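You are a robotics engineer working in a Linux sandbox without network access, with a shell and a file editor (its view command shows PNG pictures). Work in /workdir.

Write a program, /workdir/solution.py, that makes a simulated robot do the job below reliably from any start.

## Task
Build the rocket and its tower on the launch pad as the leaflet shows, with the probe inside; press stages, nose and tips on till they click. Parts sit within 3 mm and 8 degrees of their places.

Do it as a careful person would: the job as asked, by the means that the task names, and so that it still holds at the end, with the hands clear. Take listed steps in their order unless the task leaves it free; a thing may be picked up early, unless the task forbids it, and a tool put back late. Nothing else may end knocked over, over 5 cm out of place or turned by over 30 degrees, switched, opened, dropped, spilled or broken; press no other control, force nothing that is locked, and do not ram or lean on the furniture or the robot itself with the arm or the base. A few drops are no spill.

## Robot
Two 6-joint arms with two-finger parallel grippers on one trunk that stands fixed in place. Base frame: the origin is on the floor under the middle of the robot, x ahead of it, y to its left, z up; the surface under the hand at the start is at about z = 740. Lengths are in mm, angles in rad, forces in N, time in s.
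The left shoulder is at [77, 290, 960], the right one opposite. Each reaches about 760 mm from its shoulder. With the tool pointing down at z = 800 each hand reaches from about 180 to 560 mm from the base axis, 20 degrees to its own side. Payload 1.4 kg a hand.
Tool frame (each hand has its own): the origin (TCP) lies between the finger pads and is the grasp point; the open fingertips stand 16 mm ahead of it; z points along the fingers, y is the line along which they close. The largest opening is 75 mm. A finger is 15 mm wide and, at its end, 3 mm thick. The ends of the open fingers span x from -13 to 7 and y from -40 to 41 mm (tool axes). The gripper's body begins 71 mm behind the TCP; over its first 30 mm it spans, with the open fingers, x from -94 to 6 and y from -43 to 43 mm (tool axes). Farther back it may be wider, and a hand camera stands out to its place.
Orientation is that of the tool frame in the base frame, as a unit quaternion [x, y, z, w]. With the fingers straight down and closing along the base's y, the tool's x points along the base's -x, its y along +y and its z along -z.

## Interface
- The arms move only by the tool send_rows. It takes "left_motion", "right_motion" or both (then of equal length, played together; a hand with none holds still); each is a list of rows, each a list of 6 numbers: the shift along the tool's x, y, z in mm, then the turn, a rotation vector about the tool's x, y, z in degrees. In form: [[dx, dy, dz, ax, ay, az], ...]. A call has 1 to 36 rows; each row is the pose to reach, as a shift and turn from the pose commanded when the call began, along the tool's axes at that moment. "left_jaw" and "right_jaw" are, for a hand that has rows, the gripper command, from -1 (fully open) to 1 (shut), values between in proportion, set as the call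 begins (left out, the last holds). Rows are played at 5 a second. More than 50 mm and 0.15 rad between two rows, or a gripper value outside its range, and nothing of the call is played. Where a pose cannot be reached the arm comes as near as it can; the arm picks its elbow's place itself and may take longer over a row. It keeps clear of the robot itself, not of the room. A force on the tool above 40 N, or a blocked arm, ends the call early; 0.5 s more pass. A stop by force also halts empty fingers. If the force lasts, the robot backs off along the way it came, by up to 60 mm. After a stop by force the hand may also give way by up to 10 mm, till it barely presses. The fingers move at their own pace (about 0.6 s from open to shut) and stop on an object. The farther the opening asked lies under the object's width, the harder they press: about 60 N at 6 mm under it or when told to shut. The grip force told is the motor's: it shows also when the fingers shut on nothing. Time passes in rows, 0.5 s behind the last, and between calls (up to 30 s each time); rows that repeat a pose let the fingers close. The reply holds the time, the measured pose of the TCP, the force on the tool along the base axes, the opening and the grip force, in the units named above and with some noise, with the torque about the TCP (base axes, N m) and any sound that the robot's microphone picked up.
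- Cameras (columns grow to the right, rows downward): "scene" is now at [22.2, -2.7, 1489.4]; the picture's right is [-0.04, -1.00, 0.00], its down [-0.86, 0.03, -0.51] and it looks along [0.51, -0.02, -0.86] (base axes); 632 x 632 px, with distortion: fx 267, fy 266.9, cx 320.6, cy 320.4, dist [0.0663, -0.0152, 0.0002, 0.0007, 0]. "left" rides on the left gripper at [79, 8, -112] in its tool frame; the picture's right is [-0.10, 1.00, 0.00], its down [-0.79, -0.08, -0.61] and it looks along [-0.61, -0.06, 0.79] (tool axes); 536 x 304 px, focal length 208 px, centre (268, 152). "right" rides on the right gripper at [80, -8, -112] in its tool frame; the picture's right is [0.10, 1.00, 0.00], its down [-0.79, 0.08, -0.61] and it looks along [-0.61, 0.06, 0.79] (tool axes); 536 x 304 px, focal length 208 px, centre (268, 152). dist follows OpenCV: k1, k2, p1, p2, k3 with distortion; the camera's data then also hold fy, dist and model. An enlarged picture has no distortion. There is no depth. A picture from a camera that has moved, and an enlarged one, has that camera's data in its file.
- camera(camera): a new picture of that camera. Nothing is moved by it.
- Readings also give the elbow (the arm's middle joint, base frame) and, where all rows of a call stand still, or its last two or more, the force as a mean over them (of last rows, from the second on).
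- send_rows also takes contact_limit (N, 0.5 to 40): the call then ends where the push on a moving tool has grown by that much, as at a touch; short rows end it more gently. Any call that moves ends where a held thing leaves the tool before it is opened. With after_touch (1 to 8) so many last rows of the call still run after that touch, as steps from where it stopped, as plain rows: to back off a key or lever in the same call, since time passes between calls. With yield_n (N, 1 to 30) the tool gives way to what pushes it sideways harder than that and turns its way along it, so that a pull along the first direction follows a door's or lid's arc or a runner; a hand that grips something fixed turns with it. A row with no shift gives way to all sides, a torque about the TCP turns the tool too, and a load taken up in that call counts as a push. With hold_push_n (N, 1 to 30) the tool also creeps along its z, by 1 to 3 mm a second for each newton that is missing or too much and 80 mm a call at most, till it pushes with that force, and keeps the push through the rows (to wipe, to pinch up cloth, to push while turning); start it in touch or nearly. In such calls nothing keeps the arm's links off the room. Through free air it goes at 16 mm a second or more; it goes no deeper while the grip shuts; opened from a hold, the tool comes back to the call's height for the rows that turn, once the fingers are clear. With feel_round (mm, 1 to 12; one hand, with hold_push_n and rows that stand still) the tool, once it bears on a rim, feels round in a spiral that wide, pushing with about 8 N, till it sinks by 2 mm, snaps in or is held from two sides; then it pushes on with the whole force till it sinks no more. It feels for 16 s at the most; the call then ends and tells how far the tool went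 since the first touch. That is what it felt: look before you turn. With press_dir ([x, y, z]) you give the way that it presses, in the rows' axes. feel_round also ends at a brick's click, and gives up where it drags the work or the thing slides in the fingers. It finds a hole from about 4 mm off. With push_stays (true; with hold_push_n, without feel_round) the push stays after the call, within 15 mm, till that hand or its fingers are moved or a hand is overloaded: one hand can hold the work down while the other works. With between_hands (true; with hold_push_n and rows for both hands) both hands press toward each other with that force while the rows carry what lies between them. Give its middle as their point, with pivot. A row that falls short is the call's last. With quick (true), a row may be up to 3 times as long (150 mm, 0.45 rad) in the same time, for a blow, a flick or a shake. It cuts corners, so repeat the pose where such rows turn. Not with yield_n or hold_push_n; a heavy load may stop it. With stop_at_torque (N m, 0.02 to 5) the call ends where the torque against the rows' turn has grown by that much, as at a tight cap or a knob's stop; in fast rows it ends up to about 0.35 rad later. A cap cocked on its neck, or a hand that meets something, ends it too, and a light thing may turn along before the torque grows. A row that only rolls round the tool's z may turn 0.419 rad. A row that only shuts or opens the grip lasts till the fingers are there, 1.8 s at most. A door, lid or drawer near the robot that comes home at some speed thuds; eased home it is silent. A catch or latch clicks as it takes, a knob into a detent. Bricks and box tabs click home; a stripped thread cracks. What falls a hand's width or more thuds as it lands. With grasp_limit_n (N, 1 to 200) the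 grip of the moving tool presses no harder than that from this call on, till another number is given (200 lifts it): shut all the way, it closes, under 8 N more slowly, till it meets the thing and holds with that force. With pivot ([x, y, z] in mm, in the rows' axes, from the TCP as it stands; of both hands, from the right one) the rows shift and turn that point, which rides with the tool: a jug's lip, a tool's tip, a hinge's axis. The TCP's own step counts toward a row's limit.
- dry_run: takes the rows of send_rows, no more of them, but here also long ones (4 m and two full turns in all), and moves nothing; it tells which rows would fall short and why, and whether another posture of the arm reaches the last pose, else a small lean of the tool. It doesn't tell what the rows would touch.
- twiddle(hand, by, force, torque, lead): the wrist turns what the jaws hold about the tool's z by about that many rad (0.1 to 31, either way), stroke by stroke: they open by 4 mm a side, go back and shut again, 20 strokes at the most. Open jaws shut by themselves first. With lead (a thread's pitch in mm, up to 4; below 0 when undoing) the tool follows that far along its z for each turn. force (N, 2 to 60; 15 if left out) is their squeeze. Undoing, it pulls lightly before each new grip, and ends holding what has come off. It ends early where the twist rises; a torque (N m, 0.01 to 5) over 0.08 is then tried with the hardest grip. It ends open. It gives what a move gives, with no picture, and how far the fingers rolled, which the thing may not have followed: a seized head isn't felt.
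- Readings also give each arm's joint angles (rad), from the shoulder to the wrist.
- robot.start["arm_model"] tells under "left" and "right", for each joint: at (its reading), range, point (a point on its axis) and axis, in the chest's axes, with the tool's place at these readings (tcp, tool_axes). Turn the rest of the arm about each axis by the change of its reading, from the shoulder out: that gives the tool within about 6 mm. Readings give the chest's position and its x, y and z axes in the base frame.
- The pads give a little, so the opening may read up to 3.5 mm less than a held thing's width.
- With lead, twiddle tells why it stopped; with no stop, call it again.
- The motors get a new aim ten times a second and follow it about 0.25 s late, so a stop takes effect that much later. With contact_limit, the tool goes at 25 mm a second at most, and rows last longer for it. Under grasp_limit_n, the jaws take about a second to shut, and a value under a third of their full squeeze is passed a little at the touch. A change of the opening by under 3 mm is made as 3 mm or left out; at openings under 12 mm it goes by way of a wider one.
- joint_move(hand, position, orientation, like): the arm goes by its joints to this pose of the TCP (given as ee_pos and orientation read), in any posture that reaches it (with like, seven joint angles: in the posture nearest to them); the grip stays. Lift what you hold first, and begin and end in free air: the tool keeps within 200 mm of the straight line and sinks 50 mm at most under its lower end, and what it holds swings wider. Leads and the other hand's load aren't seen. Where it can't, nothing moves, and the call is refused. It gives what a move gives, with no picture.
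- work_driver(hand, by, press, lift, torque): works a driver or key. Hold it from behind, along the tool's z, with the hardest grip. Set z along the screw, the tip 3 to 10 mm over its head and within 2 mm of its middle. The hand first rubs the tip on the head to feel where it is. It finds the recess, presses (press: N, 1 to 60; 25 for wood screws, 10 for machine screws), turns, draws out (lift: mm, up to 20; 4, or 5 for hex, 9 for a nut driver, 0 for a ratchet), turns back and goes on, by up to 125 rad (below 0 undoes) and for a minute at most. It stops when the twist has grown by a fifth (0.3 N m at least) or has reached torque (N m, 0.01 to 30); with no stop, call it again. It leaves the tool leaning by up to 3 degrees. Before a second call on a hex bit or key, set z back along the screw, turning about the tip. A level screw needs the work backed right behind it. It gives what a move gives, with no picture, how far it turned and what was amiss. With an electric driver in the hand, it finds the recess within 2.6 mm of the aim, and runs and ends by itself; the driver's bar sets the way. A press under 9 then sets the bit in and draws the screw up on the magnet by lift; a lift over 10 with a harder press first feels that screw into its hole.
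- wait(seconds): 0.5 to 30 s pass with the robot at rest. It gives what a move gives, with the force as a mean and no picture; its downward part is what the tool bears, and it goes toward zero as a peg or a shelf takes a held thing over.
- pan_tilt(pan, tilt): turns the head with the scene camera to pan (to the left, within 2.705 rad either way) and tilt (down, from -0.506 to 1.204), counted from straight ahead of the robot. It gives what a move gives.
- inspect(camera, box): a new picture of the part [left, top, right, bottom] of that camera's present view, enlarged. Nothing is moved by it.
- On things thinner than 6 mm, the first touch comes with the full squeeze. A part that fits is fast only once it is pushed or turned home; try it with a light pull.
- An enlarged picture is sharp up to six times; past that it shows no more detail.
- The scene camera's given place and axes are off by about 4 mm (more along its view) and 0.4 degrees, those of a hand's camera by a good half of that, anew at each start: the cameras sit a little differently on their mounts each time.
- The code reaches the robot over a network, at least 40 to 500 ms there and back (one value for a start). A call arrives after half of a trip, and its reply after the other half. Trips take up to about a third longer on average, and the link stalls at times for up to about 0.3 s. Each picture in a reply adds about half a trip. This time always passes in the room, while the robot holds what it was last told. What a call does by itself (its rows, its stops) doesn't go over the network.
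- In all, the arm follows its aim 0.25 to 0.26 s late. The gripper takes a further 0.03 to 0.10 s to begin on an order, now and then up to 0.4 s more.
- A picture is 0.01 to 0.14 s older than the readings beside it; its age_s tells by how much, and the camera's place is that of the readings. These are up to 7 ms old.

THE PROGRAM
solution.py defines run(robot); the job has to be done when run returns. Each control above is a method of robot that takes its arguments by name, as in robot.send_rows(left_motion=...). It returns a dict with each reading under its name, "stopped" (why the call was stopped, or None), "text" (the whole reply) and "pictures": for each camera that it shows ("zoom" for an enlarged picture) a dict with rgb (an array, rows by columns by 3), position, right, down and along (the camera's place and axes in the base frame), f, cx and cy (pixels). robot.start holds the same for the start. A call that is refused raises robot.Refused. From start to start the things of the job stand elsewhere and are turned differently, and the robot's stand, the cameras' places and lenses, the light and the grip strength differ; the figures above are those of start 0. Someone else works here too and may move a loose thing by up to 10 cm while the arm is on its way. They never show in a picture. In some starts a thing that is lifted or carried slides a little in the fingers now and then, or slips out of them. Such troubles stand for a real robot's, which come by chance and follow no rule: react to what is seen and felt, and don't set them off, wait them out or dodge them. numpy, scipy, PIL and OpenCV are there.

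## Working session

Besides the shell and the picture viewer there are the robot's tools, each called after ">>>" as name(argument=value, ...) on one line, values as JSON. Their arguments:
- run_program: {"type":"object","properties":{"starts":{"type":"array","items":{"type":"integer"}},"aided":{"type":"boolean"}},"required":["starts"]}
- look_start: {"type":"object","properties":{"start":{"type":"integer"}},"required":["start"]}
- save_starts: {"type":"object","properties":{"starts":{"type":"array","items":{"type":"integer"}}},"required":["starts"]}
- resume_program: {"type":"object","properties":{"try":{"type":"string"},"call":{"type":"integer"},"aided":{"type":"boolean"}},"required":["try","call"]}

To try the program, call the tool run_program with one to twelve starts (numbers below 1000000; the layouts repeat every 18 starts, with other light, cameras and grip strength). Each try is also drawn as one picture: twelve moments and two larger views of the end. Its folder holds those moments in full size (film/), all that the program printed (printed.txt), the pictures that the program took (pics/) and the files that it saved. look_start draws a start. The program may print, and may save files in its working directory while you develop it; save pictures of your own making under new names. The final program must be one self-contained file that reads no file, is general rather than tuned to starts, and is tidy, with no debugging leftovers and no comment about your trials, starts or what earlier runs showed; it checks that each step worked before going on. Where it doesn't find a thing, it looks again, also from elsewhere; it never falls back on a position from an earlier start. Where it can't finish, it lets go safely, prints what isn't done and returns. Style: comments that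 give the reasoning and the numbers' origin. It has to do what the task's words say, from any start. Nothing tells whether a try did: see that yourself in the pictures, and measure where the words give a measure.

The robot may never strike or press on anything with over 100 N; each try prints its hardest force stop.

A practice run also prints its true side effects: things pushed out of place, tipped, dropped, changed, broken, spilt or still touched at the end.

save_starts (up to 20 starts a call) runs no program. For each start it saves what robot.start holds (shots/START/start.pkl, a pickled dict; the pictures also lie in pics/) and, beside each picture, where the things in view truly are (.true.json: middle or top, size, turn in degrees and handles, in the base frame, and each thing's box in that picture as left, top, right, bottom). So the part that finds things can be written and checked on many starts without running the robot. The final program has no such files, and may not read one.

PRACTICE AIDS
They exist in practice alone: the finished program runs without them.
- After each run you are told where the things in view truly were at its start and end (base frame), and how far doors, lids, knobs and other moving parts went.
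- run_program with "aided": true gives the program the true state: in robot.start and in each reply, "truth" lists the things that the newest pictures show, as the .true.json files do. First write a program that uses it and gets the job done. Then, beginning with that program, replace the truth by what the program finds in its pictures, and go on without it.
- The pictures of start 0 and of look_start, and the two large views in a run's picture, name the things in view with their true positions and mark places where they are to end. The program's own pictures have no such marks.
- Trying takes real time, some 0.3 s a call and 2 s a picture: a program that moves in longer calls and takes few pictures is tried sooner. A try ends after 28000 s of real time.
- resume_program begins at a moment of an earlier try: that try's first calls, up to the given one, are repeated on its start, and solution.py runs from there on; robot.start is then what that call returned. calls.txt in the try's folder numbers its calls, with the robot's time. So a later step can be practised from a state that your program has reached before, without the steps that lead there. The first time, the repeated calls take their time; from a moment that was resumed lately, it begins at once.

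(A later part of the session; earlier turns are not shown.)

```bash
cd /workdir; grep -v "pic " runs/012_start0/log.txt | cut -c1-150 | awk '!(/level/ && prev==$0){print} {prev=$0}'; grep "pic " runs/012_start0/log.txt | head -12 | cut -c1-260
```

```text
calibrate left 911 0.85 [-0.45  0.55  1.1  -3.36 -1.79  4.07]
calibrate left 862 0.87 [ 0.14 -0.11  0.09  0.24 -0.28  1.42]
calibrate right 945 0.81 [ 1.55 -0.29 -0.27 -0.58 -1.7   3.24]
calibrate right 1094 0.81 [ 0.11  0.09 -0.2   0.21  1.03  1.07]
calibrate right 739 0.82 [-0.1   0.11  0.08 -0.33 -0.03  0.16]
== tail 0.64 left lean 30.0 short 0 16
  pick miss [ 0.08 -0.28 -0.04  0.87 -0.84 -1.93]
  pick miss [ 0.22 -0.48  0.33  1.67 -0.46  0.66]
  pick miss [ 0.68 -0.02  0.16 -0.17 -0.11  0.23]
  gripped 47.0 59.6
  lifted True [ 0.22  0.33  0.1   0.19  0.44 -0.14] 47.0
  hover [-0.43 -0.86  0.01  3.9  -1.38] 1.7 True
  hover [-0.19 -0.16 -0.06  0.67  0.25] 2.53 False
  hover [-0.29 -0.1  -0.27  0.21 -0.48] 2.77 False
  hover [-0.27 -0.11 -0.21  0.21 -0.43] 2.77 False
  hover [-0.28 -0.11 -0.35  0.29 -0.44] 2.65 False
  hover [-0.05 -0.26 -0.71  0.29 -0.3 ] 2.59 False
  hover [-0.22 -0.17 -0.25  0.24 -0.49] 2.45 False
  hover [-0.26 -0.14 -0.3   0.23 -0.59] 2.48 False
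  hover [-0.2  -0.18 -0.43  0.17 -0.61] 2.34 False
  hover [-0.12 -0.41 -0.02  1.72 -0.74] 0.41 False
  hover [ 0.12  0.37  0.4  -1.26  1.68] 1.63 False
  hover [-0.1  -0.18 -0.25  0.9  -0.34] 0.42 False
  hover [ 0.05  0.11  0.13 -0.38  0.27] 0.36 False
  hover [-0.06 -0.    0.08  0.66 -0.75] -1.65 False
    level [-0.68  0.39 11.55] [ 0.03 -0.02  0.11] F [0.6, -0.9, 0.8] []
   force 4
    level [-0.14  0.07  6.11] [-0.31 -0.43  0.12] F [1.7, -1.0, 2.1] []
   force 4
    level [-0.25  0.1   0.31] [-0.13 -0.32  0.15] F [0.3, 0.8, 3.0] []
   force 4
    level [-0.1   0.3   0.28] [-0.12 -0.34  0.23] F [0.0, -0.4, 3.7] []
   force 6
    level [-0.52 -0.2  -0.03] [-0.12 -0.36  0.23] F [3.5, -1.7, 7.5] []
   force 10
    level [-1.08  0.06 -1.1 ] [-0.08 -0.37  0.21] F [0.5, 0.2, 10.6] []
    level [-0.26  0.22  0.36] [-0.11 -0.15  0.38] F [0.1, -0.8, -0.8] []
== fin 2.79 right lean 30.0 short 6 70
  pick miss [ 0.16 -0.3  -0.18  1.16  1.23 -0.24]
  pick miss [-0.39  0.06 -0.18  0.09 -1.47 -0.88]
  pick miss [-0.62 -0.46 -0.16 -1.19  1.31 -0.42]
  gripped 2.9 59.7
  lifted True [-0.03 -0.08 -0.15  0.14 -0.18 -0.58] 2.9
  hover [ 0.22 -0.31 -0.49  1.04 -1.78] 5.23 True
  hover [ 0.46 -0.17  0.16  0.47 -0.55] 5.67 False
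  hover [ 0.65  0.01  0.34 -0.04 -0.05] 5.54 False
  hover [ 0.7  -0.    0.22 -0.02  0.22] 2.92 False
  hover [ 0.7  -0.03  0.29 -0.04  0.32] 3.03 False
  hover [ 0.7   0.    0.25 -0.07  0.26] 3.11 False
  hover [ 0.54 -0.05  0.6   0.02 -0.29] 2.99 False
  hover [ 0.54 -0.03  0.49 -0.05 -0.14] 3.06 False
  hover [ 0.53  0.11  0.55 -0.1  -0.17] 2.86 True
  hover [ 0.61  0.11  0.48  0.14 -0.01] 2.9 False
  hover [0.6  0.24 0.48 0.01 0.02] 2.91 True
    level [-0.61 -0.22 37.39] [-0.67 -0.13 -0.5 ] F [-0.2, 0.8, 0.5] []
   force 4
    level [-1.36 -0.59 31.26] [-0.78 -0.05 -0.5 ] F [0.2, 0.3, 1.4] []
   force 4
    level [-2.19 -1.09 23.18] [-0.89  0.   -0.53] F [-1.6, -1.0, 1.7] []
   force 4
    level [-1.64 -0.92 19.2 ] [-0.85 -0.16 -0.58] F [1.5, 0.2, 2.2] []
   force 6
    level [-1.16 -0.78  8.45] [-0.95 -0.33 -0.62] F [1.6, 0.7, 2.4] []
   force 10
    level [-0.34 -0.91  0.28] [-0.96 -0.33 -0.72] F [1.9, 0.7, 7.0] []
   force 6
    level [ 0.1  -0.78  0.74] [-0.96 -0.45 -0.73] F [0.7, -0.1, 4.4] []
   force 6
    level [ 0.15 -0.83  0.7 ] [-0.96 -0.45 -0.73] F [0.4, 0.5, 3.9] []
   force 6
    level [-0.03 -0.83  0.49] [-0.97 -0.41 -0.72] F [-0.3, -0.8, 4.7] []
   force 6
    level [-0.04 -0.97  0.38] [-0.99 -0.38 -0.71] F [-3.0, -1.8, 3.9] []
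    level [-0.09 -0.15 -1.64] [0.92 0.04 1.33] F [-1.1, 0.1, -0.6] []
== booster 0.24 right lean 20.0 short 0 121
  pick miss [ 0.04 -0.04  0.36 -0.23 -0.4  -0.26]
  gripped 22.9 60.4
  lifted True [-0.08  0.35  0.02 -0.93 -0.13  0.06] 22.9
  hover [ 0.31 -0.6   0.03  1.17 -0.36] 3.93 True
  hover [ 0.24 -0.39 -1.82  1.13 -1.24] 4.15 False
  hover [ 0.63  0.03 -3.28 -0.09 -0.13] 4.24 False
  hover [ 0.66  0.07 -3.25 -0.61 -0.09] 4.12 True
  hover [ 0.83 -0.05 -2.23 -0.19  0.71] 3.82 False
  hover [ 0.83 -0.01 -2.56 -0.21  0.48] 3.83 False
  hover [ 0.65 -0.11 -2.58  0.07  0.05] 3.86 False
  hover [ 0.7  -0.07 -2.52 -0.47  0.47] 3.97 True
  hover [ 0.65 -0.2  -2.18  0.41 -0.09] 3.66 False
  hover [ 0.77 -0.07 -2.62 -0.02  0.21] 3.68 False
  hover [ 0.76 -0.05 -2.53 -0.57  0.51] 3.92 True
  hover [ 0.67 -0.2  -2.18  0.25  0.01] 3.72 False
  hover [ 0.69 -0.14 -2.13 -0.35  0.27] 3.78 True
  hover [ 0.55 -0.32 -1.77  0.56 -0.24] 3.7 False
    level [ 0.35 -0.91 15.67] [-0.83 -0.32  2.16] F [-0.4, 0.6, 0.2] []
   force 4
    level [-0.15 -0.38 10.59] [-0.61 -0.3   2.19] F [1.3, 0.6, 1.9] []
   force 4
    level [-0.15 -0.16  6.06] [-0.44 -0.34  2.19] F [1.8, 1.5, 2.1] []
   force 4
    level [-0.14 -0.05  2.07] [-0.31 -0.36  2.19] F [0.8, -0.1, 1.8] []
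   force 6
    level [-0.21  0.15 -0.25] [-0.29 -0.4   2.23] F [0.7, -0.5, 5.6] []
   force 10
    level [-0.27  0.14 -0.58] [-0.31 -0.43  2.25] F [2.0, 0.7, 10.0] []
    level [ 0.08  0.06 -0.06] [-0.25 -0.08  0.12] F [1.5, 1.3, -0.2] []
== tip 1.39 right lean 20.0 short 0 167
  pick miss [-0.06  0.18  0.3  -0.25  2.1  -0.7 ]
  pick miss [ 0.36 -0.1   0.12 -0.23 -0.89 -0.77]
  gripped 22.9 60.6
  lifted True [-0.12  0.29  0.04 -0.02 -0.2  -0.31] 22.9
  hover [ 0.34 -0.55 -0.47  0.72 -1.4 ] 6.85 True
  hover [ 0.64 -0.43 -0.27  0.35 -0.28] 3.25 False
  hover [ 0.72 -0.36 -0.62  0.12 -0.03] 3.32 False
  hover [ 0.66 -0.34 -0.61 -0.03 -0.16] 3.31 True
    level [0.1  0.07 8.79] [-0.67 -0.01  0.63] F [-1.3, -0.9, 1.6] []
   force 4
    level [ 0.12 -0.82  7.63] [-0.68  0.11  0.53] F [1.1, 0.9, 8.0] []
   force 4
    level [0.8  0.36 7.65] [-0.43 -0.18  0.58] F [-1.1, -0.8, 6.8] []
   force 4
    level [0.75 0.44 7.71] [-0.37 -0.19  0.59] F [0.8, 0.0, 7.0] []
   force 6
    level [0.69 0.17 6.28] [-0.32 -0.23  0.61] F [1.6, 1.2, 9.3] []
   force 10
    level [-0.06  0.08  5.31] [-0.48 -0.11  0.63] F [-0.5, -0.1, 12.0] []
   force 15
    level [-0.76 -0.99  0.67] [-0.64 -0.02  0.73] F [-0.9, -2.3, 14.1] ['heard: snap']
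   force 20
    level [-0.7  -1.58 -0.25] [-0.62  0.15  0.68] F [-1.0, -0.3, 19.6] []
   force 28
    level [-3.62 -3.86 -5.3 ] [-1.04  0.63  0.74] F [-0.3, 0.3, 27.7] []
    level [ 0.11  0.26 -0.13] [-0.47  0.08  0.01] F [-0.6, 0.3, -0.2] []
== lower tank 0.8 left lean 40.0 short 0 221
  pick miss [-0.15  0.08  0.19 -1.2   0.78 -1.6 ]
  pick miss [-0.1  -0.19  0.05 -0.04  0.38 -0.87]
  gripped 47.0 60.0
  lifted True [-0.05  0.3   0.04 -0.39 -0.08  0.17] 47.0
  hover [-0.52 -0.2  -0.26 -0.93 -1.54] 4.53 True
  hover [-0.24 -0.1   0.51 -0.4  -0.67] 5.24 False
  hover [-0.25  0.06  0.7  -0.65 -0.58] 5.36 False
  hover [-0.16 -0.03  0.76 -0.25 -0.33] 5.5 False
  hover [-0.16 -0.02  0.77 -0.26 -0.32] 5.37 False
  hover [-0.12 -0.01  0.83 -0.03  0.22] 5.02 True
    level [-0.09 -0.38  6.43] [-0.19  0.21 -0.84] F [0.4, 1.0, 0.1] []
   force 4
    level [-1.84 -1.49  1.65] [-0.46  0.5  -0.69] F [1.2, 0.3, 1.8] []
   force 4
    level [-0.73 -0.46  1.03] [-0.18  0.26 -0.71] F [1.7, -1.3, 2.7] []
   force 4
    level [-0.54 -0.19  0.82] [-0.18  0.11 -0.76] F [-1.6, 0.6, 2.1] []
   force 6
    level [ 0.57 -0.11  0.34] [-0.04 -0.01 -0.86] F [1.4, -0.2, 6.0] []
   force 10
    level [ 0.23 -0.26 -1.4 ] [-0.07  0.09 -0.79] F [2.1, -0.1, 10.7] []
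   force 15
    level [ 0.59 -0.86 -2.8 ] [-0.14  0.15 -0.85] F [1.2, -1.7, 15.3] []
   force 20
    level [ 0.03 -3.75 -6.46] [-0.66  0.44 -0.76] F [0.8, 0.6, 20.9] ['heard: snap']
   force 28
    level [ 1.28 -0.05 -0.45] [-0.18 -0.27 -0.56] F [-0.7, 0.6, 4.0] ['stops so far: 1', 'stopped in row 4 (left hand): the arm was blocked; the comma
    level [ 0.02  0.14 -0.21] [-0.11  0.04  0.15] F [1.6, -0.9, 0.3] ['stops so far: 1']
      pic 1 pad:252/0.87/0.3 tower:80/0.84/0.3 tower:151/0.65/0.2 nose:50/0.88/0.1 rack:47/0.82/0.1 boost:49/0.98/0.1 boost:79/0.90/0.4 boost:86/0.91/0.3 boost:84/0.94/0.1 fin:33/0.89/0.3 tip:17/1.00/0.0
      pic 2 pad:164/0.82/0.4 tower:176/0.88/0.9 rack:122/0.93/0.8 boost:94/0.87/0.2 boost:20/1.00/0.2 boost:77/0.85/0.1 boost:94/0.93/0.1 fin:30/0.92/0.1 fin:32/0.84/0.3 fin:37/0.79/0.5 tip:13/0.77/0.1
      pic 3 pad:274/0.78/0.4 tail:123/0.82/0.4 lower:84/0.86/0.3 colla:52/1.00/0.2 upper:127/0.96/0.2 probe:22/0.97/0.0 tower:13/0.80/0.1 tower:153/0.60/0.2 nose:56/0.94/0.2 rack:107/0.82/0.3 boost:97/0.79/0.1 fin:28/0.62/0.6 fin:41/0.86/0.4
      pic 4 pad:307/0.92/0.6 tail:130/0.68/0.6 upper:103/0.85/0.2 tower:13/0.78/0.0 tower:29/0.90/0.0 nose:46/0.82/0.1 rack:231/0.76/0.3 boost:12/1.00/0.0 boost:53/0.91/0.4 fin:54/0.80/0.4 fin:43/0.74/0.2 fin:37/0.78/0.1 fin:37/0.65/0.1
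      pic 5 pad:242/0.92/0.6 colla:25/0.99/0.2 probe:46/0.84/0.0 tower:78/0.81/0.2 tower:167/0.71/0.3 nose:52/0.93/0.1 boost:97/0.79/0.1 boost:16/0.29/0.1
      pic 6 tail:439/0.68/1.2 colla:16/0.75/0.5
      pic 7 pad:56/0.28/0.6 tail:432/0.63/0.3 upper:158/0.80/0.6 rack:89/0.72/0.9 fin:13/0.85/0.2
      pic 8 pad:137/0.78/0.9 tail:447/0.52/0.9 colla:50/0.91/0.7 fin:21/0.91/0.3 fin:32/0.91/0.2
      pic 9 pad:213/0.87/1.5 tail:235/0.62/0.4 tower:201/0.70/0.2 boost:98/0.80/0.3 boost:62/0.91/0.5 tip:20/0.85/0.3
      pic 10 pad:316/0.86/0.9 tail:425/0.51/0.4 tower:270/0.72/0.6 boost:142/0.82/0.3
      pic 11 pad:286/0.89/1.0 tail:424/0.46/0.3 tower:169/0.75/0.5 boost:116/0.89/0.3
      pic 12 pad:262/0.94/0.8 tail:424/0.46/0.3 tower:163/0.62/0.3 boost:111/0.89/0.1
```

View /workdir/runs/012_start0/film.png

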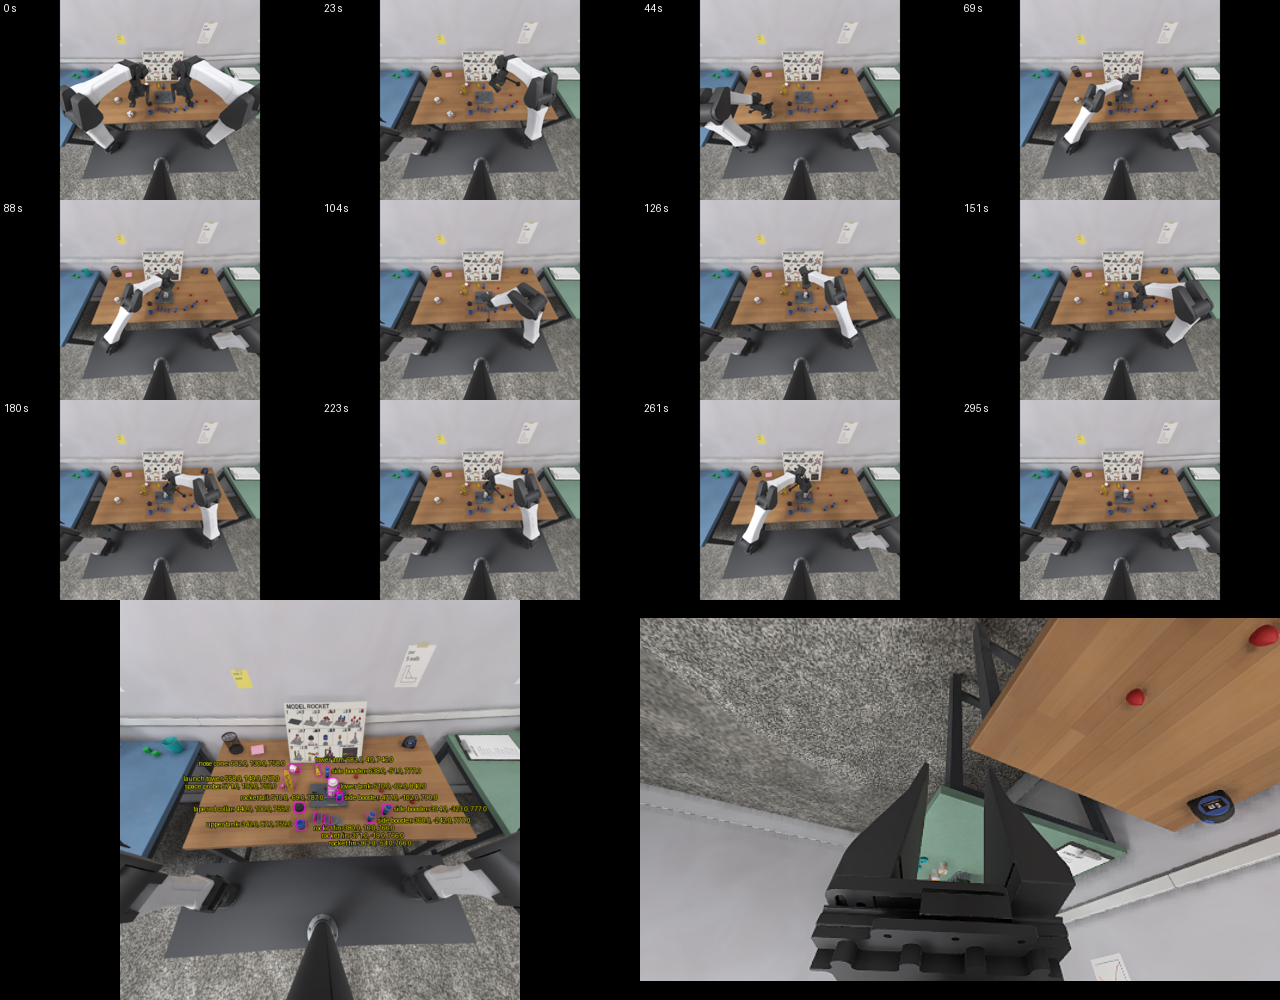

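```bash
cd /workdir && ls && wc -l src/*.py hooks.py body.py && cat mk2.sh lib.py && cat src/p0_head.py src/p1_shapes.py
```

```text
__pycache__
body.py
bundle.py
dev.py
dims.py
hooks.py
kin.py
kin_test.py
lib.py
mk.sh
mk2.sh
mont.py
pics
plot.py
runs
shots
solution.py
src
start0
t1.py
t10.py
t11.py
t2.py
t3.py
t4.py
t5.py
t6.py
t7.py
t8.py
t9.py
tmp
tools.py
   76 src/p0_head.py
  154 src/p1_shapes.py
  118 src/p2_kinematics.py
  137 src/p3_edges.py
  151 src/p4_parts.py
  159 src/p5_belief.py
  221 src/p6_arm.py
  139 src/p7_plan.py
  197 src/p9_job.py
   21 hooks.py
   21 body.py
 1394 total
#!/bin/bash
cd /workdir; cat src/p*.py hooks.py $1 > solution.py; python3 -m py_compile solution.py
import glob,pickle,time,os,sys
for _f in sorted(glob.glob('/workdir/src/p*.py')): exec(compile(open(_f).read(),_f,'exec'))
np.set_printoptions(precision=2,suppress=True,linewidth=170)
import itertools

import cv2
import numpy as np
from scipy.spatial import ConvexHull
from scipy.spatial.transform import Rotation

# ---------------------------------------------------------------------------
# Poses (4 x 4 matrices, mm) and twists (turn in rad, then shift in mm)
# ---------------------------------------------------------------------------

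TABLE_Z = 740.0
DEG = np.pi / 180


def pose(R=None, t=(0, 0, 0)):
    T = np.eye(4)
    if R is not None:
        T[:3, :3] = R
    T[:3, 3] = t
    return T


def shift(x, y, z):
    return pose(t=(x, y, z))


def rot(axis, angle):
    """A turn about the x (0), y (1) or z (2) axis."""
    T = np.eye(4)
    i, j = (axis + 1) % 3, (axis + 2) % 3
    T[i, i] = T[j, j] = np.cos(angle)
    T[j, i] = np.sin(angle)
    T[i, j] = -T[j, i]
    return T


def inverse(T):
    return pose(T[:3, :3].T, -T[:3, :3].T @ T[:3, 3])


def apply(T, points):
    return np.asarray(points, float) @ T[:3, :3].T + T[:3, 3]


def small_pose(twist):
    return pose(Rotation.from_rotvec(twist[:3]).as_matrix(), twist[3:])


def twist_of(T):
    return np.r_[Rotation.from_matrix(T[:3, :3]).as_rotvec(), T[:3, 3]]


def adjoint(T):
    """Takes a twist in the frame T to the same twist in T's parent frame."""
    A = np.zeros((6, 6))
    A[:3, :3] = A[3:, 3:] = T[:3, :3]
    A[3:, :3] = np.cross(T[:3, 3], T[:3, :3].T).T
    return A


def unit(v):
    return v / (np.linalg.norm(v, axis=-1, keepdims=True) + 1e-12)


def wrap(angle, period=2 * np.pi):
    return (angle + period / 2) % period - period / 2


def yaw_of(T):
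    return np.arctan2(T[1, 0], T[0, 0])


def on_table(x, y, yaw=0.0):
    return shift(x, y, TABLE_Z) @ rot(2, yaw)


# ---------------------------------------------------------------------------
# Shapes: turned solids and convex blocks, which rays can hit and which have edges
# ---------------------------------------------------------------------------

# Colours of faces that look up, as the scene camera shows them in neutral light.
# UNKNOWN stands for whatever has no one colour (a lattice, print, the room).
(UNKNOWN, WOOD, WHITE, RED, BLUE, BLACK, YELLOW, NAVY, SILVER, SLATE, GREY, RUBBER) = range(12)
PALETTE = np.array([(0, 0, 0), (160, 112, 72), (220, 220, 220), (170, 35, 38), (38, 88, 182),
                    (48, 46, 49), (212, 175, 40), (32, 38, 66), (170, 170, 176), (88, 90, 100),
                    (115, 115, 121), (48, 47, 48)], float)
EDGE_STEP = 1.6     # mm between the points at which an edge is looked for


def fractions(length):
    n = int(length / EDGE_STEP + 0.37) + 1
    return (np.arange(n) + 0.5) / n


class Turned:
    """A solid of revolution. Its outline runs from the axis at the bottom out, up and back in;
    each (radius, height, colour) gives the colour of the stretch that ends there."""

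    def __init__(self, outline, at=(0, 0)):
        self.r, self.z, colour = np.array(outline, float).T
        self.colour = colour[1:].astype(int)
        self.at = np.array([at[0], at[1], 0.0])
        self.dr, self.dz = np.diff(self.r), np.diff(self.z)

    def fixed_edges(self):
        """Rings where the colour changes or the outline bends by over 20 degrees."""
        slope = np.arctan2(self.dz, self.dr)
        for k in range(1, len(self.dr)):
            if self.colour[k] != self.colour[k - 1] or abs(wrap(slope[k] - slope[k - 1])) > 20 * DEG:
                a = 2 * np.pi * fractions(2 * np.pi * self.r[k])
                c, s = np.cos(a), np.sin(a)
                yield (np.c_[self.r[k] * c, self.r[k] * s, self.z[k] + 0 * a] + self.at,
                       np.c_[-s, c, 0 * a])

    def outline_edges(self, eye):
        """The lines along which the sight from `eye` grazes each conical stretch."""
        e = eye - self.at
        for r, z, dr, dz in zip(self.r, self.z, self.dr, self.dz):
            if dz < 1.5:
                continue
            cos = (r + dr * (e[2] - z) / dz) / (np.hypot(e[0], e[1]) + 1e-9)
            if abs(cos) < 1:
                s = fractions(np.hypot(dr, dz))[:, None]
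                for a in np.arctan2(e[1], e[0]) + np.arccos(cos) * np.array([-1, 1]):
                    along = np.array([dr * np.cos(a), dr * np.sin(a), dz])
                    foot = np.array([r * np.cos(a), r * np.sin(a), z]) + self.at
                    yield foot + s * along, np.tile(unit(along), (len(s), 1))

    def hit(self, eye, rays):
        """For each ray: distance to the first face it meets, that face's normal and its colour."""
        e = eye - self.at
        dx, dy, dw = rays.T[:, :, None]
        r, z, dr = self.r[:-1], self.z[:-1], self.dr
        flat = np.abs(self.dz) < 0.05
        dz = np.where(flat, 1.0, self.dz)
        r0, r1 = r + dr * (e[2] - z) / dz, dr * dw / dz     # the cone's radius along the ray
        a, b = dx * dx + dy * dy - r1 * r1, e[0] * dx + e[1] * dy - r0 * r1
        with np.errstate(invalid='ignore', divide='ignore'):
            root = np.sqrt(b * b - a * (e[0] ** 2 + e[1] ** 2 - r0 * r0))
            t = np.where(flat, (z - e[2]) / dw, (-b - np.sign(dz) * root) / a)
            s = np.where(flat, (np.hypot(e[0] + t * dx, e[1] + t * dy) - r) / (dr + 1e-9),
                         (e[2] + t * dw - z) / dz)
            t = np.where((s >= 0) & (s <= 1) & (t > 0), t, np.inf)
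        k = t.argmin(1)
        t = t.min(1)
        out = unit(e[:2] + np.where(np.isfinite(t), t, 0)[:, None] * rays[:, :2])
        return t, unit(np.c_[out * self.dz[k, None], -dr[k]]), self.colour[k]

    def corners(self):
        a = np.arange(12) * np.pi / 6
        return np.vstack([np.c_[r * np.cos(a), r * np.sin(a), z + 0 * a]
                          for r, z in zip(self.r, self.z)]) + self.at


class Block:
    """The convex hull of some points, in one colour."""

    def __init__(self, points, colour):
        self.points, self.colour = np.array(points, float), colour
        self.hull = ConvexHull(self.points)
        self.planes = np.unique(self.hull.equations.round(5), axis=0)

    def fixed_edges(self):
        """Creases of over 20 degrees."""
        hull, ends = self.hull, []
        for i, others in enumerate(hull.neighbors):
            for j in others[others > i]:
                if hull.equations[i, :3] @ hull.equations[j, :3] < np.cos(20 * DEG):
                    ends.append(sorted(set(hull.simplices[i]) & set(hull.simplices[j])))
        for a, b in self.points[sorted(ends)]:
            s = fractions(np.linalg.norm(b - a))[:, None]
            yield a + s * (b - a), np.tile(unit(b - a), (len(s), 1))

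    def outline_edges(self, eye):
        return ()

    def hit(self, eye, rays):
        rate = rays @ self.planes[:, :3].T + 1e-12
        t = -(self.planes[:, :3] @ eye + self.planes[:, 3]) / rate
        entry = np.where(rate < 0, t, -np.inf)
        t_in, t_out = entry.max(1), np.where(rate > 0, t, np.inf).min(1)
        return (np.where((t_in < t_out) & (t_in > 0), t_in, np.inf),
                self.planes[entry.argmax(1), :3], np.full(len(rays), self.colour))

    def corners(self):
        return self.points


def box(xs, ys, zs, colour, place=np.eye(4)):
    return Block(apply(place, list(itertools.product(xs, ys, zs))), colour)


def prism(outline, zs, colour, place=np.eye(4)):
    return Block(apply(place, [(x, y, z) for x, y in outline for z in zs]), colour)


def square_post(half, z0, z1, bevel, colour):
    """A square peg with a bevelled top."""
    return Block([(sx * h, sy * h, z) for sx in (-1, 1) for sy in (-1, 1)
                  for h, z in ((half, z0), (half, z1 - bevel), (half - bevel, z1))], colour)


QUARTERS = [rot(2, k * np.pi / 2) for k in range(4)]


class Shape:
    """Some solids that move together."""

    def __init__(self, solids):
        self.solids = solids
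        self.corners = np.vstack([s.corners() for s in solids])
        self.centre = (self.corners.min(0) + self.corners.max(0)) / 2
        self.radius = np.linalg.norm(self.corners - self.centre, axis=1).max() + 0.5
        edges = [e for s in solids if np.any(s.colour != UNKNOWN) for e in s.fixed_edges()]
        self.fixed = [np.vstack(part) for part in zip(*edges)] if edges else [np.zeros((0, 3))] * 2

    def edges(self, eye):
        """Points on all edges that may show from `eye`, and the edges' directions there."""
        edges = [self.fixed] + [e for s in self.solids for e in s.outline_edges(eye)]
        return [np.vstack(part) for part in zip(*edges)]

    def hit(self, eye, rays):
        best, normal, colour = self.solids[0].hit(eye, rays)
        for solid in self.solids[1:]:
            t, n, c = solid.hit(eye, rays)
            nearer = t < best
            best[nearer], normal[nearer], colour[nearer] = t[nearer], n[nearer], c[nearer]
        return best, normal, colour
```

```bash
cd /workdir && cat src/p2_kinematics.py src/p3_edges.py
```

```text
# ---------------------------------------------------------------------------
# The arm: robot.start["arm_model"] in closed form. The joints q are the heading, three pitch
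# joints, the wrist's roll and its twist; poses are in the frame of the first joint.
# ---------------------------------------------------------------------------

Q_MIN = np.array([-2.0, -1.5, -1.25, -3.1, -1.53, -2.05])   # the elbow stays 5 degrees from straight
Q_MAX = np.array([2.0, 2.05, 1.48, -0.035, 1.53, 2.05])
AXES = (2, 1, 1, 1, 0, 2)
LINKS = np.array([(20, 0, 0), (0, 0, 264), (245, 0, 60), (0, 0, -74), (0, 0, 0), (-44, 0, -166.3)], float)
FULL_OPENING = 75.0
TOOL_DOWN = np.diag([-1.0, 1.0, -1.0, 1.0])
PINCH = np.array([0.5, 0.0, 9.0])       # the middle of the fingers' last 15 mm, in the tool frame


def joint_frames(q):
    """For joints (..., 6): the frames (..., 7, 4, 4) of the six joints and of the tool."""
    q = np.asarray(q, float)
    frames = np.empty(q.shape[:-1] + (7, 4, 4))
    T = np.broadcast_to(np.eye(4), q.shape[:-1] + (4, 4)).copy()
    for k, axis in enumerate(AXES):
        i, j = (axis + 1) % 3, (axis + 2) % 3
        c, s = np.cos(q[..., k, None]), np.sin(q[..., k, None])
        T[..., i], T[..., j] = c * T[..., i] + s * T[..., j], c * T[..., j] - s * T[..., i]
        frames[..., k, :, :] = T
        T[..., :3, 3] += T[..., :3, :3] @ LINKS[k]
    frames[..., 6, :, :] = T @ TOOL_DOWN
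    return frames


def forward(q):
    return joint_frames(q)[..., 6, :, :]


def backward(T):
    """Joints for tool poses (..., 4, 4), elbow up; NaN where the arm is too short."""
    R = T[..., :3, :3] * np.diag(TOOL_DOWN)[:3]
    wrist = T[..., :3, 3] - R @ LINKS[5]
    heading = np.arctan2(wrist[..., 1], wrist[..., 0])
    c, s = np.cos(heading)[..., None], np.sin(heading)[..., None]
    ahead, aside = c * R[..., 0, :] + s * R[..., 1, :], c * R[..., 1, :] - s * R[..., 0, :]
    pitch = np.arctan2(ahead[..., 2], R[..., 2, 2])
    x = np.hypot(wrist[..., 0], wrist[..., 1]) - LINKS[0, 0] - LINKS[3, 2] * np.sin(pitch)
    z = wrist[..., 2] - LINKS[3, 2] * np.cos(pitch)
    upper, fore = np.linalg.norm(LINKS[1:3], axis=1)
    with np.errstate(invalid='ignore'):
        bend = np.arccos((x * x + z * z - upper ** 2 - fore ** 2) / (2 * upper * fore))
    shoulder = np.arctan2(x, z) - np.arctan2(fore * np.sin(bend), upper + fore * np.cos(bend))
    elbow = bend - np.arctan2(LINKS[2, 0], LINKS[2, 2])
    return np.stack([heading, shoulder, elbow, pitch - shoulder - elbow,
                     -np.arcsin(np.clip(aside[..., 2], -1, 1)), np.arctan2(aside[..., 0], aside[..., 1])], -1)


def screws(q):
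    """The twist (6 x 6, one column a joint) that each joint gives the tool."""
    frames = joint_frames(q)
    axes = frames[range(6), :3, AXES]
    return np.vstack([axes.T, np.cross(frames[:6, :3, 3], axes).T])


def gravity_torques(q):
    """About what each joint carries (N m), with half a kilogram to a kilogram and a half a link."""
    frames = joint_frames(q)
    places = frames[:, :3, 3]
    centres = np.vstack([(places[:4] + places[1:5]) / 2, places[4], apply(frames[6], (-40, 0, -100))])
    weights = 9.81 * np.array([0, 1.5, 1.0, 0.5, 0.4, 0.75])
    loads = np.c_[-centres[:, 1], centres[:, 0], np.zeros((6, 3)), -np.ones(6)] * weights[:, None]
    return (screws(q).T * np.cumsum(loads[::-1], 0)[::-1]).sum(1) / 1000


def finger_back(z):
    """A finger is a wedge: straight at x = 7 on the camera's side, slanting on the other."""
    return np.interp(z, (-51, -39, 16), (-94, -60, -6))


def finger_thickness(z):
    return np.interp(z, (-60, 16), (27, 3))


def finger_balls():
    """Balls (x, y from the inner face, z, radius) that fill a finger."""
    balls = []
    for z, n in ((14.5, 3), (9, 4), (3, 4), (-4, 4), (-12, 4), (-21, 4), (-31, 4), (-43, 4), (-57, 5)):
        r = finger_thickness(z) / 2
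        balls += [(x, r, z, r) for x in np.linspace(7.5 - 0.8 * r, finger_back(z) + 0.8 * r, n)]
    return np.array(balls)


FINGER_BALLS = finger_balls()
# The gripper's plate and motors, and the camera on its stalk (tool frame).
HAND_BALLS = np.array([(x, y, -80, 17) for x in (-4, -28, -52, -76) for y in (-30, 0, 30)]
                      + [(-46, 0, z, 34) for z in (-108, -138, -166)] + [(-70, 0, -98, 22)]
                      + [(x, 0, -115, 10) for x in (8, 26, 44, 62)] + [(85, 0, -118, 19)], float)
# Balls along the links: (joint frame, x, y, z, radius).
LINK_BALLS = np.array([(3, 0, 0, 0, 48), (3, 0, 0, -45, 42), (3, 45, 0, -74, 38), (3, 80, 0, -74, 38)]
                      + [(2, x, 0, 60, 42) for x in (0, 50, 100, 150, 200)]
                      + [(1, 0, 0, z, 46) for z in (0, 60, 120, 180, 264)], float)


def hand_balls(tool, opening):
    """Centres (n, m, 3) and radii (m) of the balls that fill the hand at n tool poses."""
    local = np.zeros((len(tool), 2, len(FINGER_BALLS), 3)) + FINGER_BALLS[:, :3]
    local[..., 1] = (local[..., 1] + np.reshape(opening, (-1, 1, 1)) / 2) * [[1], [-1]]
    local = np.concatenate([local.reshape(len(tool), -1, 3), np.tile(HAND_BALLS[:, :3], (len(tool), 1, 1))], 1)
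    return (local @ tool[:, :3, :3].transpose(0, 2, 1) + tool[:, None, :3, 3],
            np.r_[FINGER_BALLS[:, 3], FINGER_BALLS[:, 3], HAND_BALLS[:, 3]])


def link_balls(shoulder, q):
    frames = (shoulder @ joint_frames(q))[:, LINK_BALLS[:, 0].astype(int)]
    return np.einsum('nmij,mj->nmi', frames[..., :3, :3], LINK_BALLS[:, 1:4]) + frames[..., :3, 3], LINK_BALLS[:, 4]


FINGER_SHAPES = [Shape([Block([(x, side * y, z) for z in (16, -50) for x in (7.3, finger_back(max(z, -39)))
                               for y in (0, finger_thickness(z))], RUBBER),
                        box((-94, 8), (0, side * 28), (-66, -44), UNKNOWN)]) for side in (1, -1)]
PALM_SHAPE = Shape([box((-94, 13), (-75, 75), (-90, -58), UNKNOWN)])



# ---------------------------------------------------------------------------
# Pictures: where a shape's edges should show, and where they do
# ---------------------------------------------------------------------------

class Picture:
    """A picture without distortion; `given` is the camera's pose as the robot reports it."""

    def __init__(self, data):
        self.rgb = np.asarray(data['rgb'], np.float32)
        self.f = data['f']
        self.centre = np.array([data['cx'], data['cy']]) - 0.5    # as array indices
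        self.size = np.array(self.rgb.shape[1::-1])
        axes = np.array([data['right'], data['down'], data['along']]).T
        self.given = pose(Rotation.from_matrix(axes).as_matrix(), data['position'])
        self.blurred = {}

    def pixels(self, points):
        """Pixels of points that are given in the camera's frame."""
        return self.centre + self.f * points[..., :2] / np.maximum(points[..., 2:], 1e-3)

    def rays(self, pixels):
        return unit(np.c_[(pixels - self.centre) / self.f, np.ones(len(pixels))])

    def inside(self, pixels, margin=0):
        return np.all((pixels >= margin) & (pixels <= self.size - 1 - margin), axis=-1)

    def sample(self, pixels, blur=0.6):
        """Colours at an (n, m, 2) array of pixels."""
        if blur not in self.blurred:
            self.blurred[blur] = cv2.GaussianBlur(self.rgb, (0, 0), blur)
        return cv2.remap(self.blurred[blur], pixels.astype(np.float32), None, cv2.INTER_LINEAR,
                         borderMode=cv2.BORDER_REPLICATE)


def cast(things, eye, rays):
    """Follows rays (base frame) into a list of (shape, pose). Gives the distance, the index of
    the thing met (-1 for none), its colour's name and the colour to be expected in a picture."""
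    with np.errstate(divide='ignore'):
        depth = np.where(rays[:, 2] < -0.02, (TABLE_Z - eye[2]) / rays[:, 2], np.inf)
    colour = np.where(np.isfinite(depth), WOOD, UNKNOWN)
    which, upward = np.full(len(rays), -1), np.ones(len(rays))
    for i, (shape, T) in enumerate(things):
        to_centre = apply(T, shape.centre) - eye
        near = np.flatnonzero(to_centre @ to_centre - np.maximum(rays @ to_centre, 0) ** 2 < shape.radius ** 2)
        if len(near):
            t, normal, c = shape.hit(apply(inverse(T), eye), rays[near] @ T[:3, :3])
            first = t < depth[near]
            k = near[first]
            depth[k], which[k], colour[k], upward[k] = t[first], i, c[first], normal[first] @ T[2, :3]
    # The light is soft and from above: walls show about 0.72 of the brightness of tops.
    return depth, which, colour, PALETTE[colour] * (0.72 + 0.28 * upward[:, None])


class Edges:
    """The edge points of things[wanted] that show in a picture, each with the change of colour
    that is expected across it. Rays cast just to both sides of a point tell both."""

    def __init__(self, picture, camera, things, wanted, spacing=3.0):
        eye, to_camera = camera[:3, 3], inverse(camera)
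        found = [(np.zeros((0, 3)),) * 2 + (np.zeros(0, int),) * 2]
        for i in wanted:
            shape, T = things[i]
            centre = apply(to_camera @ T, shape.centre)
            reach = 2 * picture.f * shape.radius / max(centre[2] - shape.radius, 1)
            if centre[2] > -shape.radius and picture.inside(picture.pixels(centre), -reach):
                points, along = shape.edges(apply(inverse(T), eye))
                every = int(spacing * np.linalg.norm(centre) / picture.f / EDGE_STEP) + 1
                index = np.arange(0, len(points), every)
                found.append((points[index], along[index], np.full(len(index), i), index))
        self.picture = picture
        self.points, self.along, self.owner, self.index = (np.concatenate(part) for part in zip(*found))
        self.place(camera, [T for _, T in things])
        self.keep((self.seen[:, 2] > 25) & picture.inside(self.pixel, 2))

        distance = np.linalg.norm(self.seen, axis=1)
        aside = np.maximum(1.2, 0.3 * picture.f / distance)[:, None] * self.normal
        rays = picture.rays(np.vstack([self.pixel - aside, self.pixel + aside])) @ camera[:3, :3].T
        depth, which, colour, rgb = (a.reshape(2, len(distance), *a.shape[1:]) for a in cast(things, eye, rays))
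        slack = 1.0 + 7.0 * distance / picture.f + 0.02 * distance
        own = (which == self.owner) & (np.abs(depth - distance) < slack)
        self.contrast, self.sides = rgb[1] - rgb[0], np.moveaxis(rgb, 0, 1)
        self.colours = colour.T
        self.keep(own.any(0) & (depth > distance - slack).all(0) & (colour != UNKNOWN).all(0)
                  & (np.linalg.norm(self.contrast, axis=1) > 20))

    def keep(self, mask):
        for name, value in list(vars(self).items()):
            if isinstance(value, np.ndarray):
                setattr(self, name, value[mask])

    def place(self, camera, poses):
        """Projects the points for these poses of the camera and the things."""
        T = (inverse(camera) @ np.array(poses))[self.owner]
        self.seen = np.einsum('nij,nj->ni', T[:, :3, :3], self.points) + T[:, :3, 3]
        ahead = self.seen + 0.1 * np.einsum('nij,nj->ni', T[:, :3, :3], self.along)
        self.pixel = self.picture.pixels(self.seen)
        self.normal = unit(self.picture.pixels(ahead) - self.pixel)[:, ::-1] * [-1, 1]

    def jacobian(self):
        """Pixels across the edge for a twist of its thing, taken in the camera's frame."""
        n, p = self.normal, self.seen
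        g = np.c_[n, -(n * p[:, :2]).sum(1) / p[:, 2]] * self.picture.f / p[:, 2:]
        return np.c_[np.cross(p, g), g]

    def strength(self, change):
        """How much (n, m, 3) changes of colour look like the expected ones, from 0 to 1."""
        size = np.linalg.norm(self.contrast, axis=1)[:, None]
        along = np.maximum(np.einsum('nmc,nc->nm', change, self.contrast) / size, 0)
        alike = along / (np.linalg.norm(change, axis=2) + 1.0)
        return along * alike ** 2 / (along + 0.25 * size + 4)

    def match(self, reach):
        """Looks across each edge up to `reach` px. Gives the offset to the likeliest step of
        colour, and that step's strength."""
        step = 0.5 if reach <= 4 else 1.0 if reach <= 10 else 2.0
        s = np.arange(-int(reach / step) - 3, int(reach / step) + 4) * step
        line = self.pixel[:, None] + s[:, None] * self.normal[:, None]
        tangent = max(1.0, step) * (self.normal[:, ::-1] * [1, -1])[:, None]
        colour = sum(self.picture.sample(line + k * tangent, max(0.6, step * 0.7)) for k in (-1, 0, 1)) / 3
        change, s = colour[:, 4:] - colour[:, :-4], s[2:-2]
        steep = np.einsum('nmc,nc->nm', change, self.contrast)
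        peak = (steep[:, 1:-1] >= steep[:, :-2]) & (steep[:, 1:-1] > steep[:, 2:])
        strength = self.strength(change)[:, 1:-1] * peak * self.picture.inside(line[:, 3:-3], 1)
        k = (strength * np.exp(-0.5 * (s[1:-1] / reach) ** 2)).argmax(1)
        rows = np.arange(len(k))
        a, b, c = (steep[rows, k + j] for j in range(3))
        return s[k + 1] + step * np.clip(0.5 * (a - c) / (a - 2 * b + c - 1e-9), -0.5, 0.5), strength[rows, k]

    def score(self, pixels, width):
        """Mean strength of the edges when they are put at (n, m, 2) pixels, for each of the m."""
        aside = width * self.normal[:, None]
        blur = max(0.6, round(0.6 * width, 1))
        change = self.picture.sample(pixels + aside, blur) - self.picture.sample(pixels - aside, blur)
        return (self.strength(change) * self.picture.inside(pixels)).mean(0)
```

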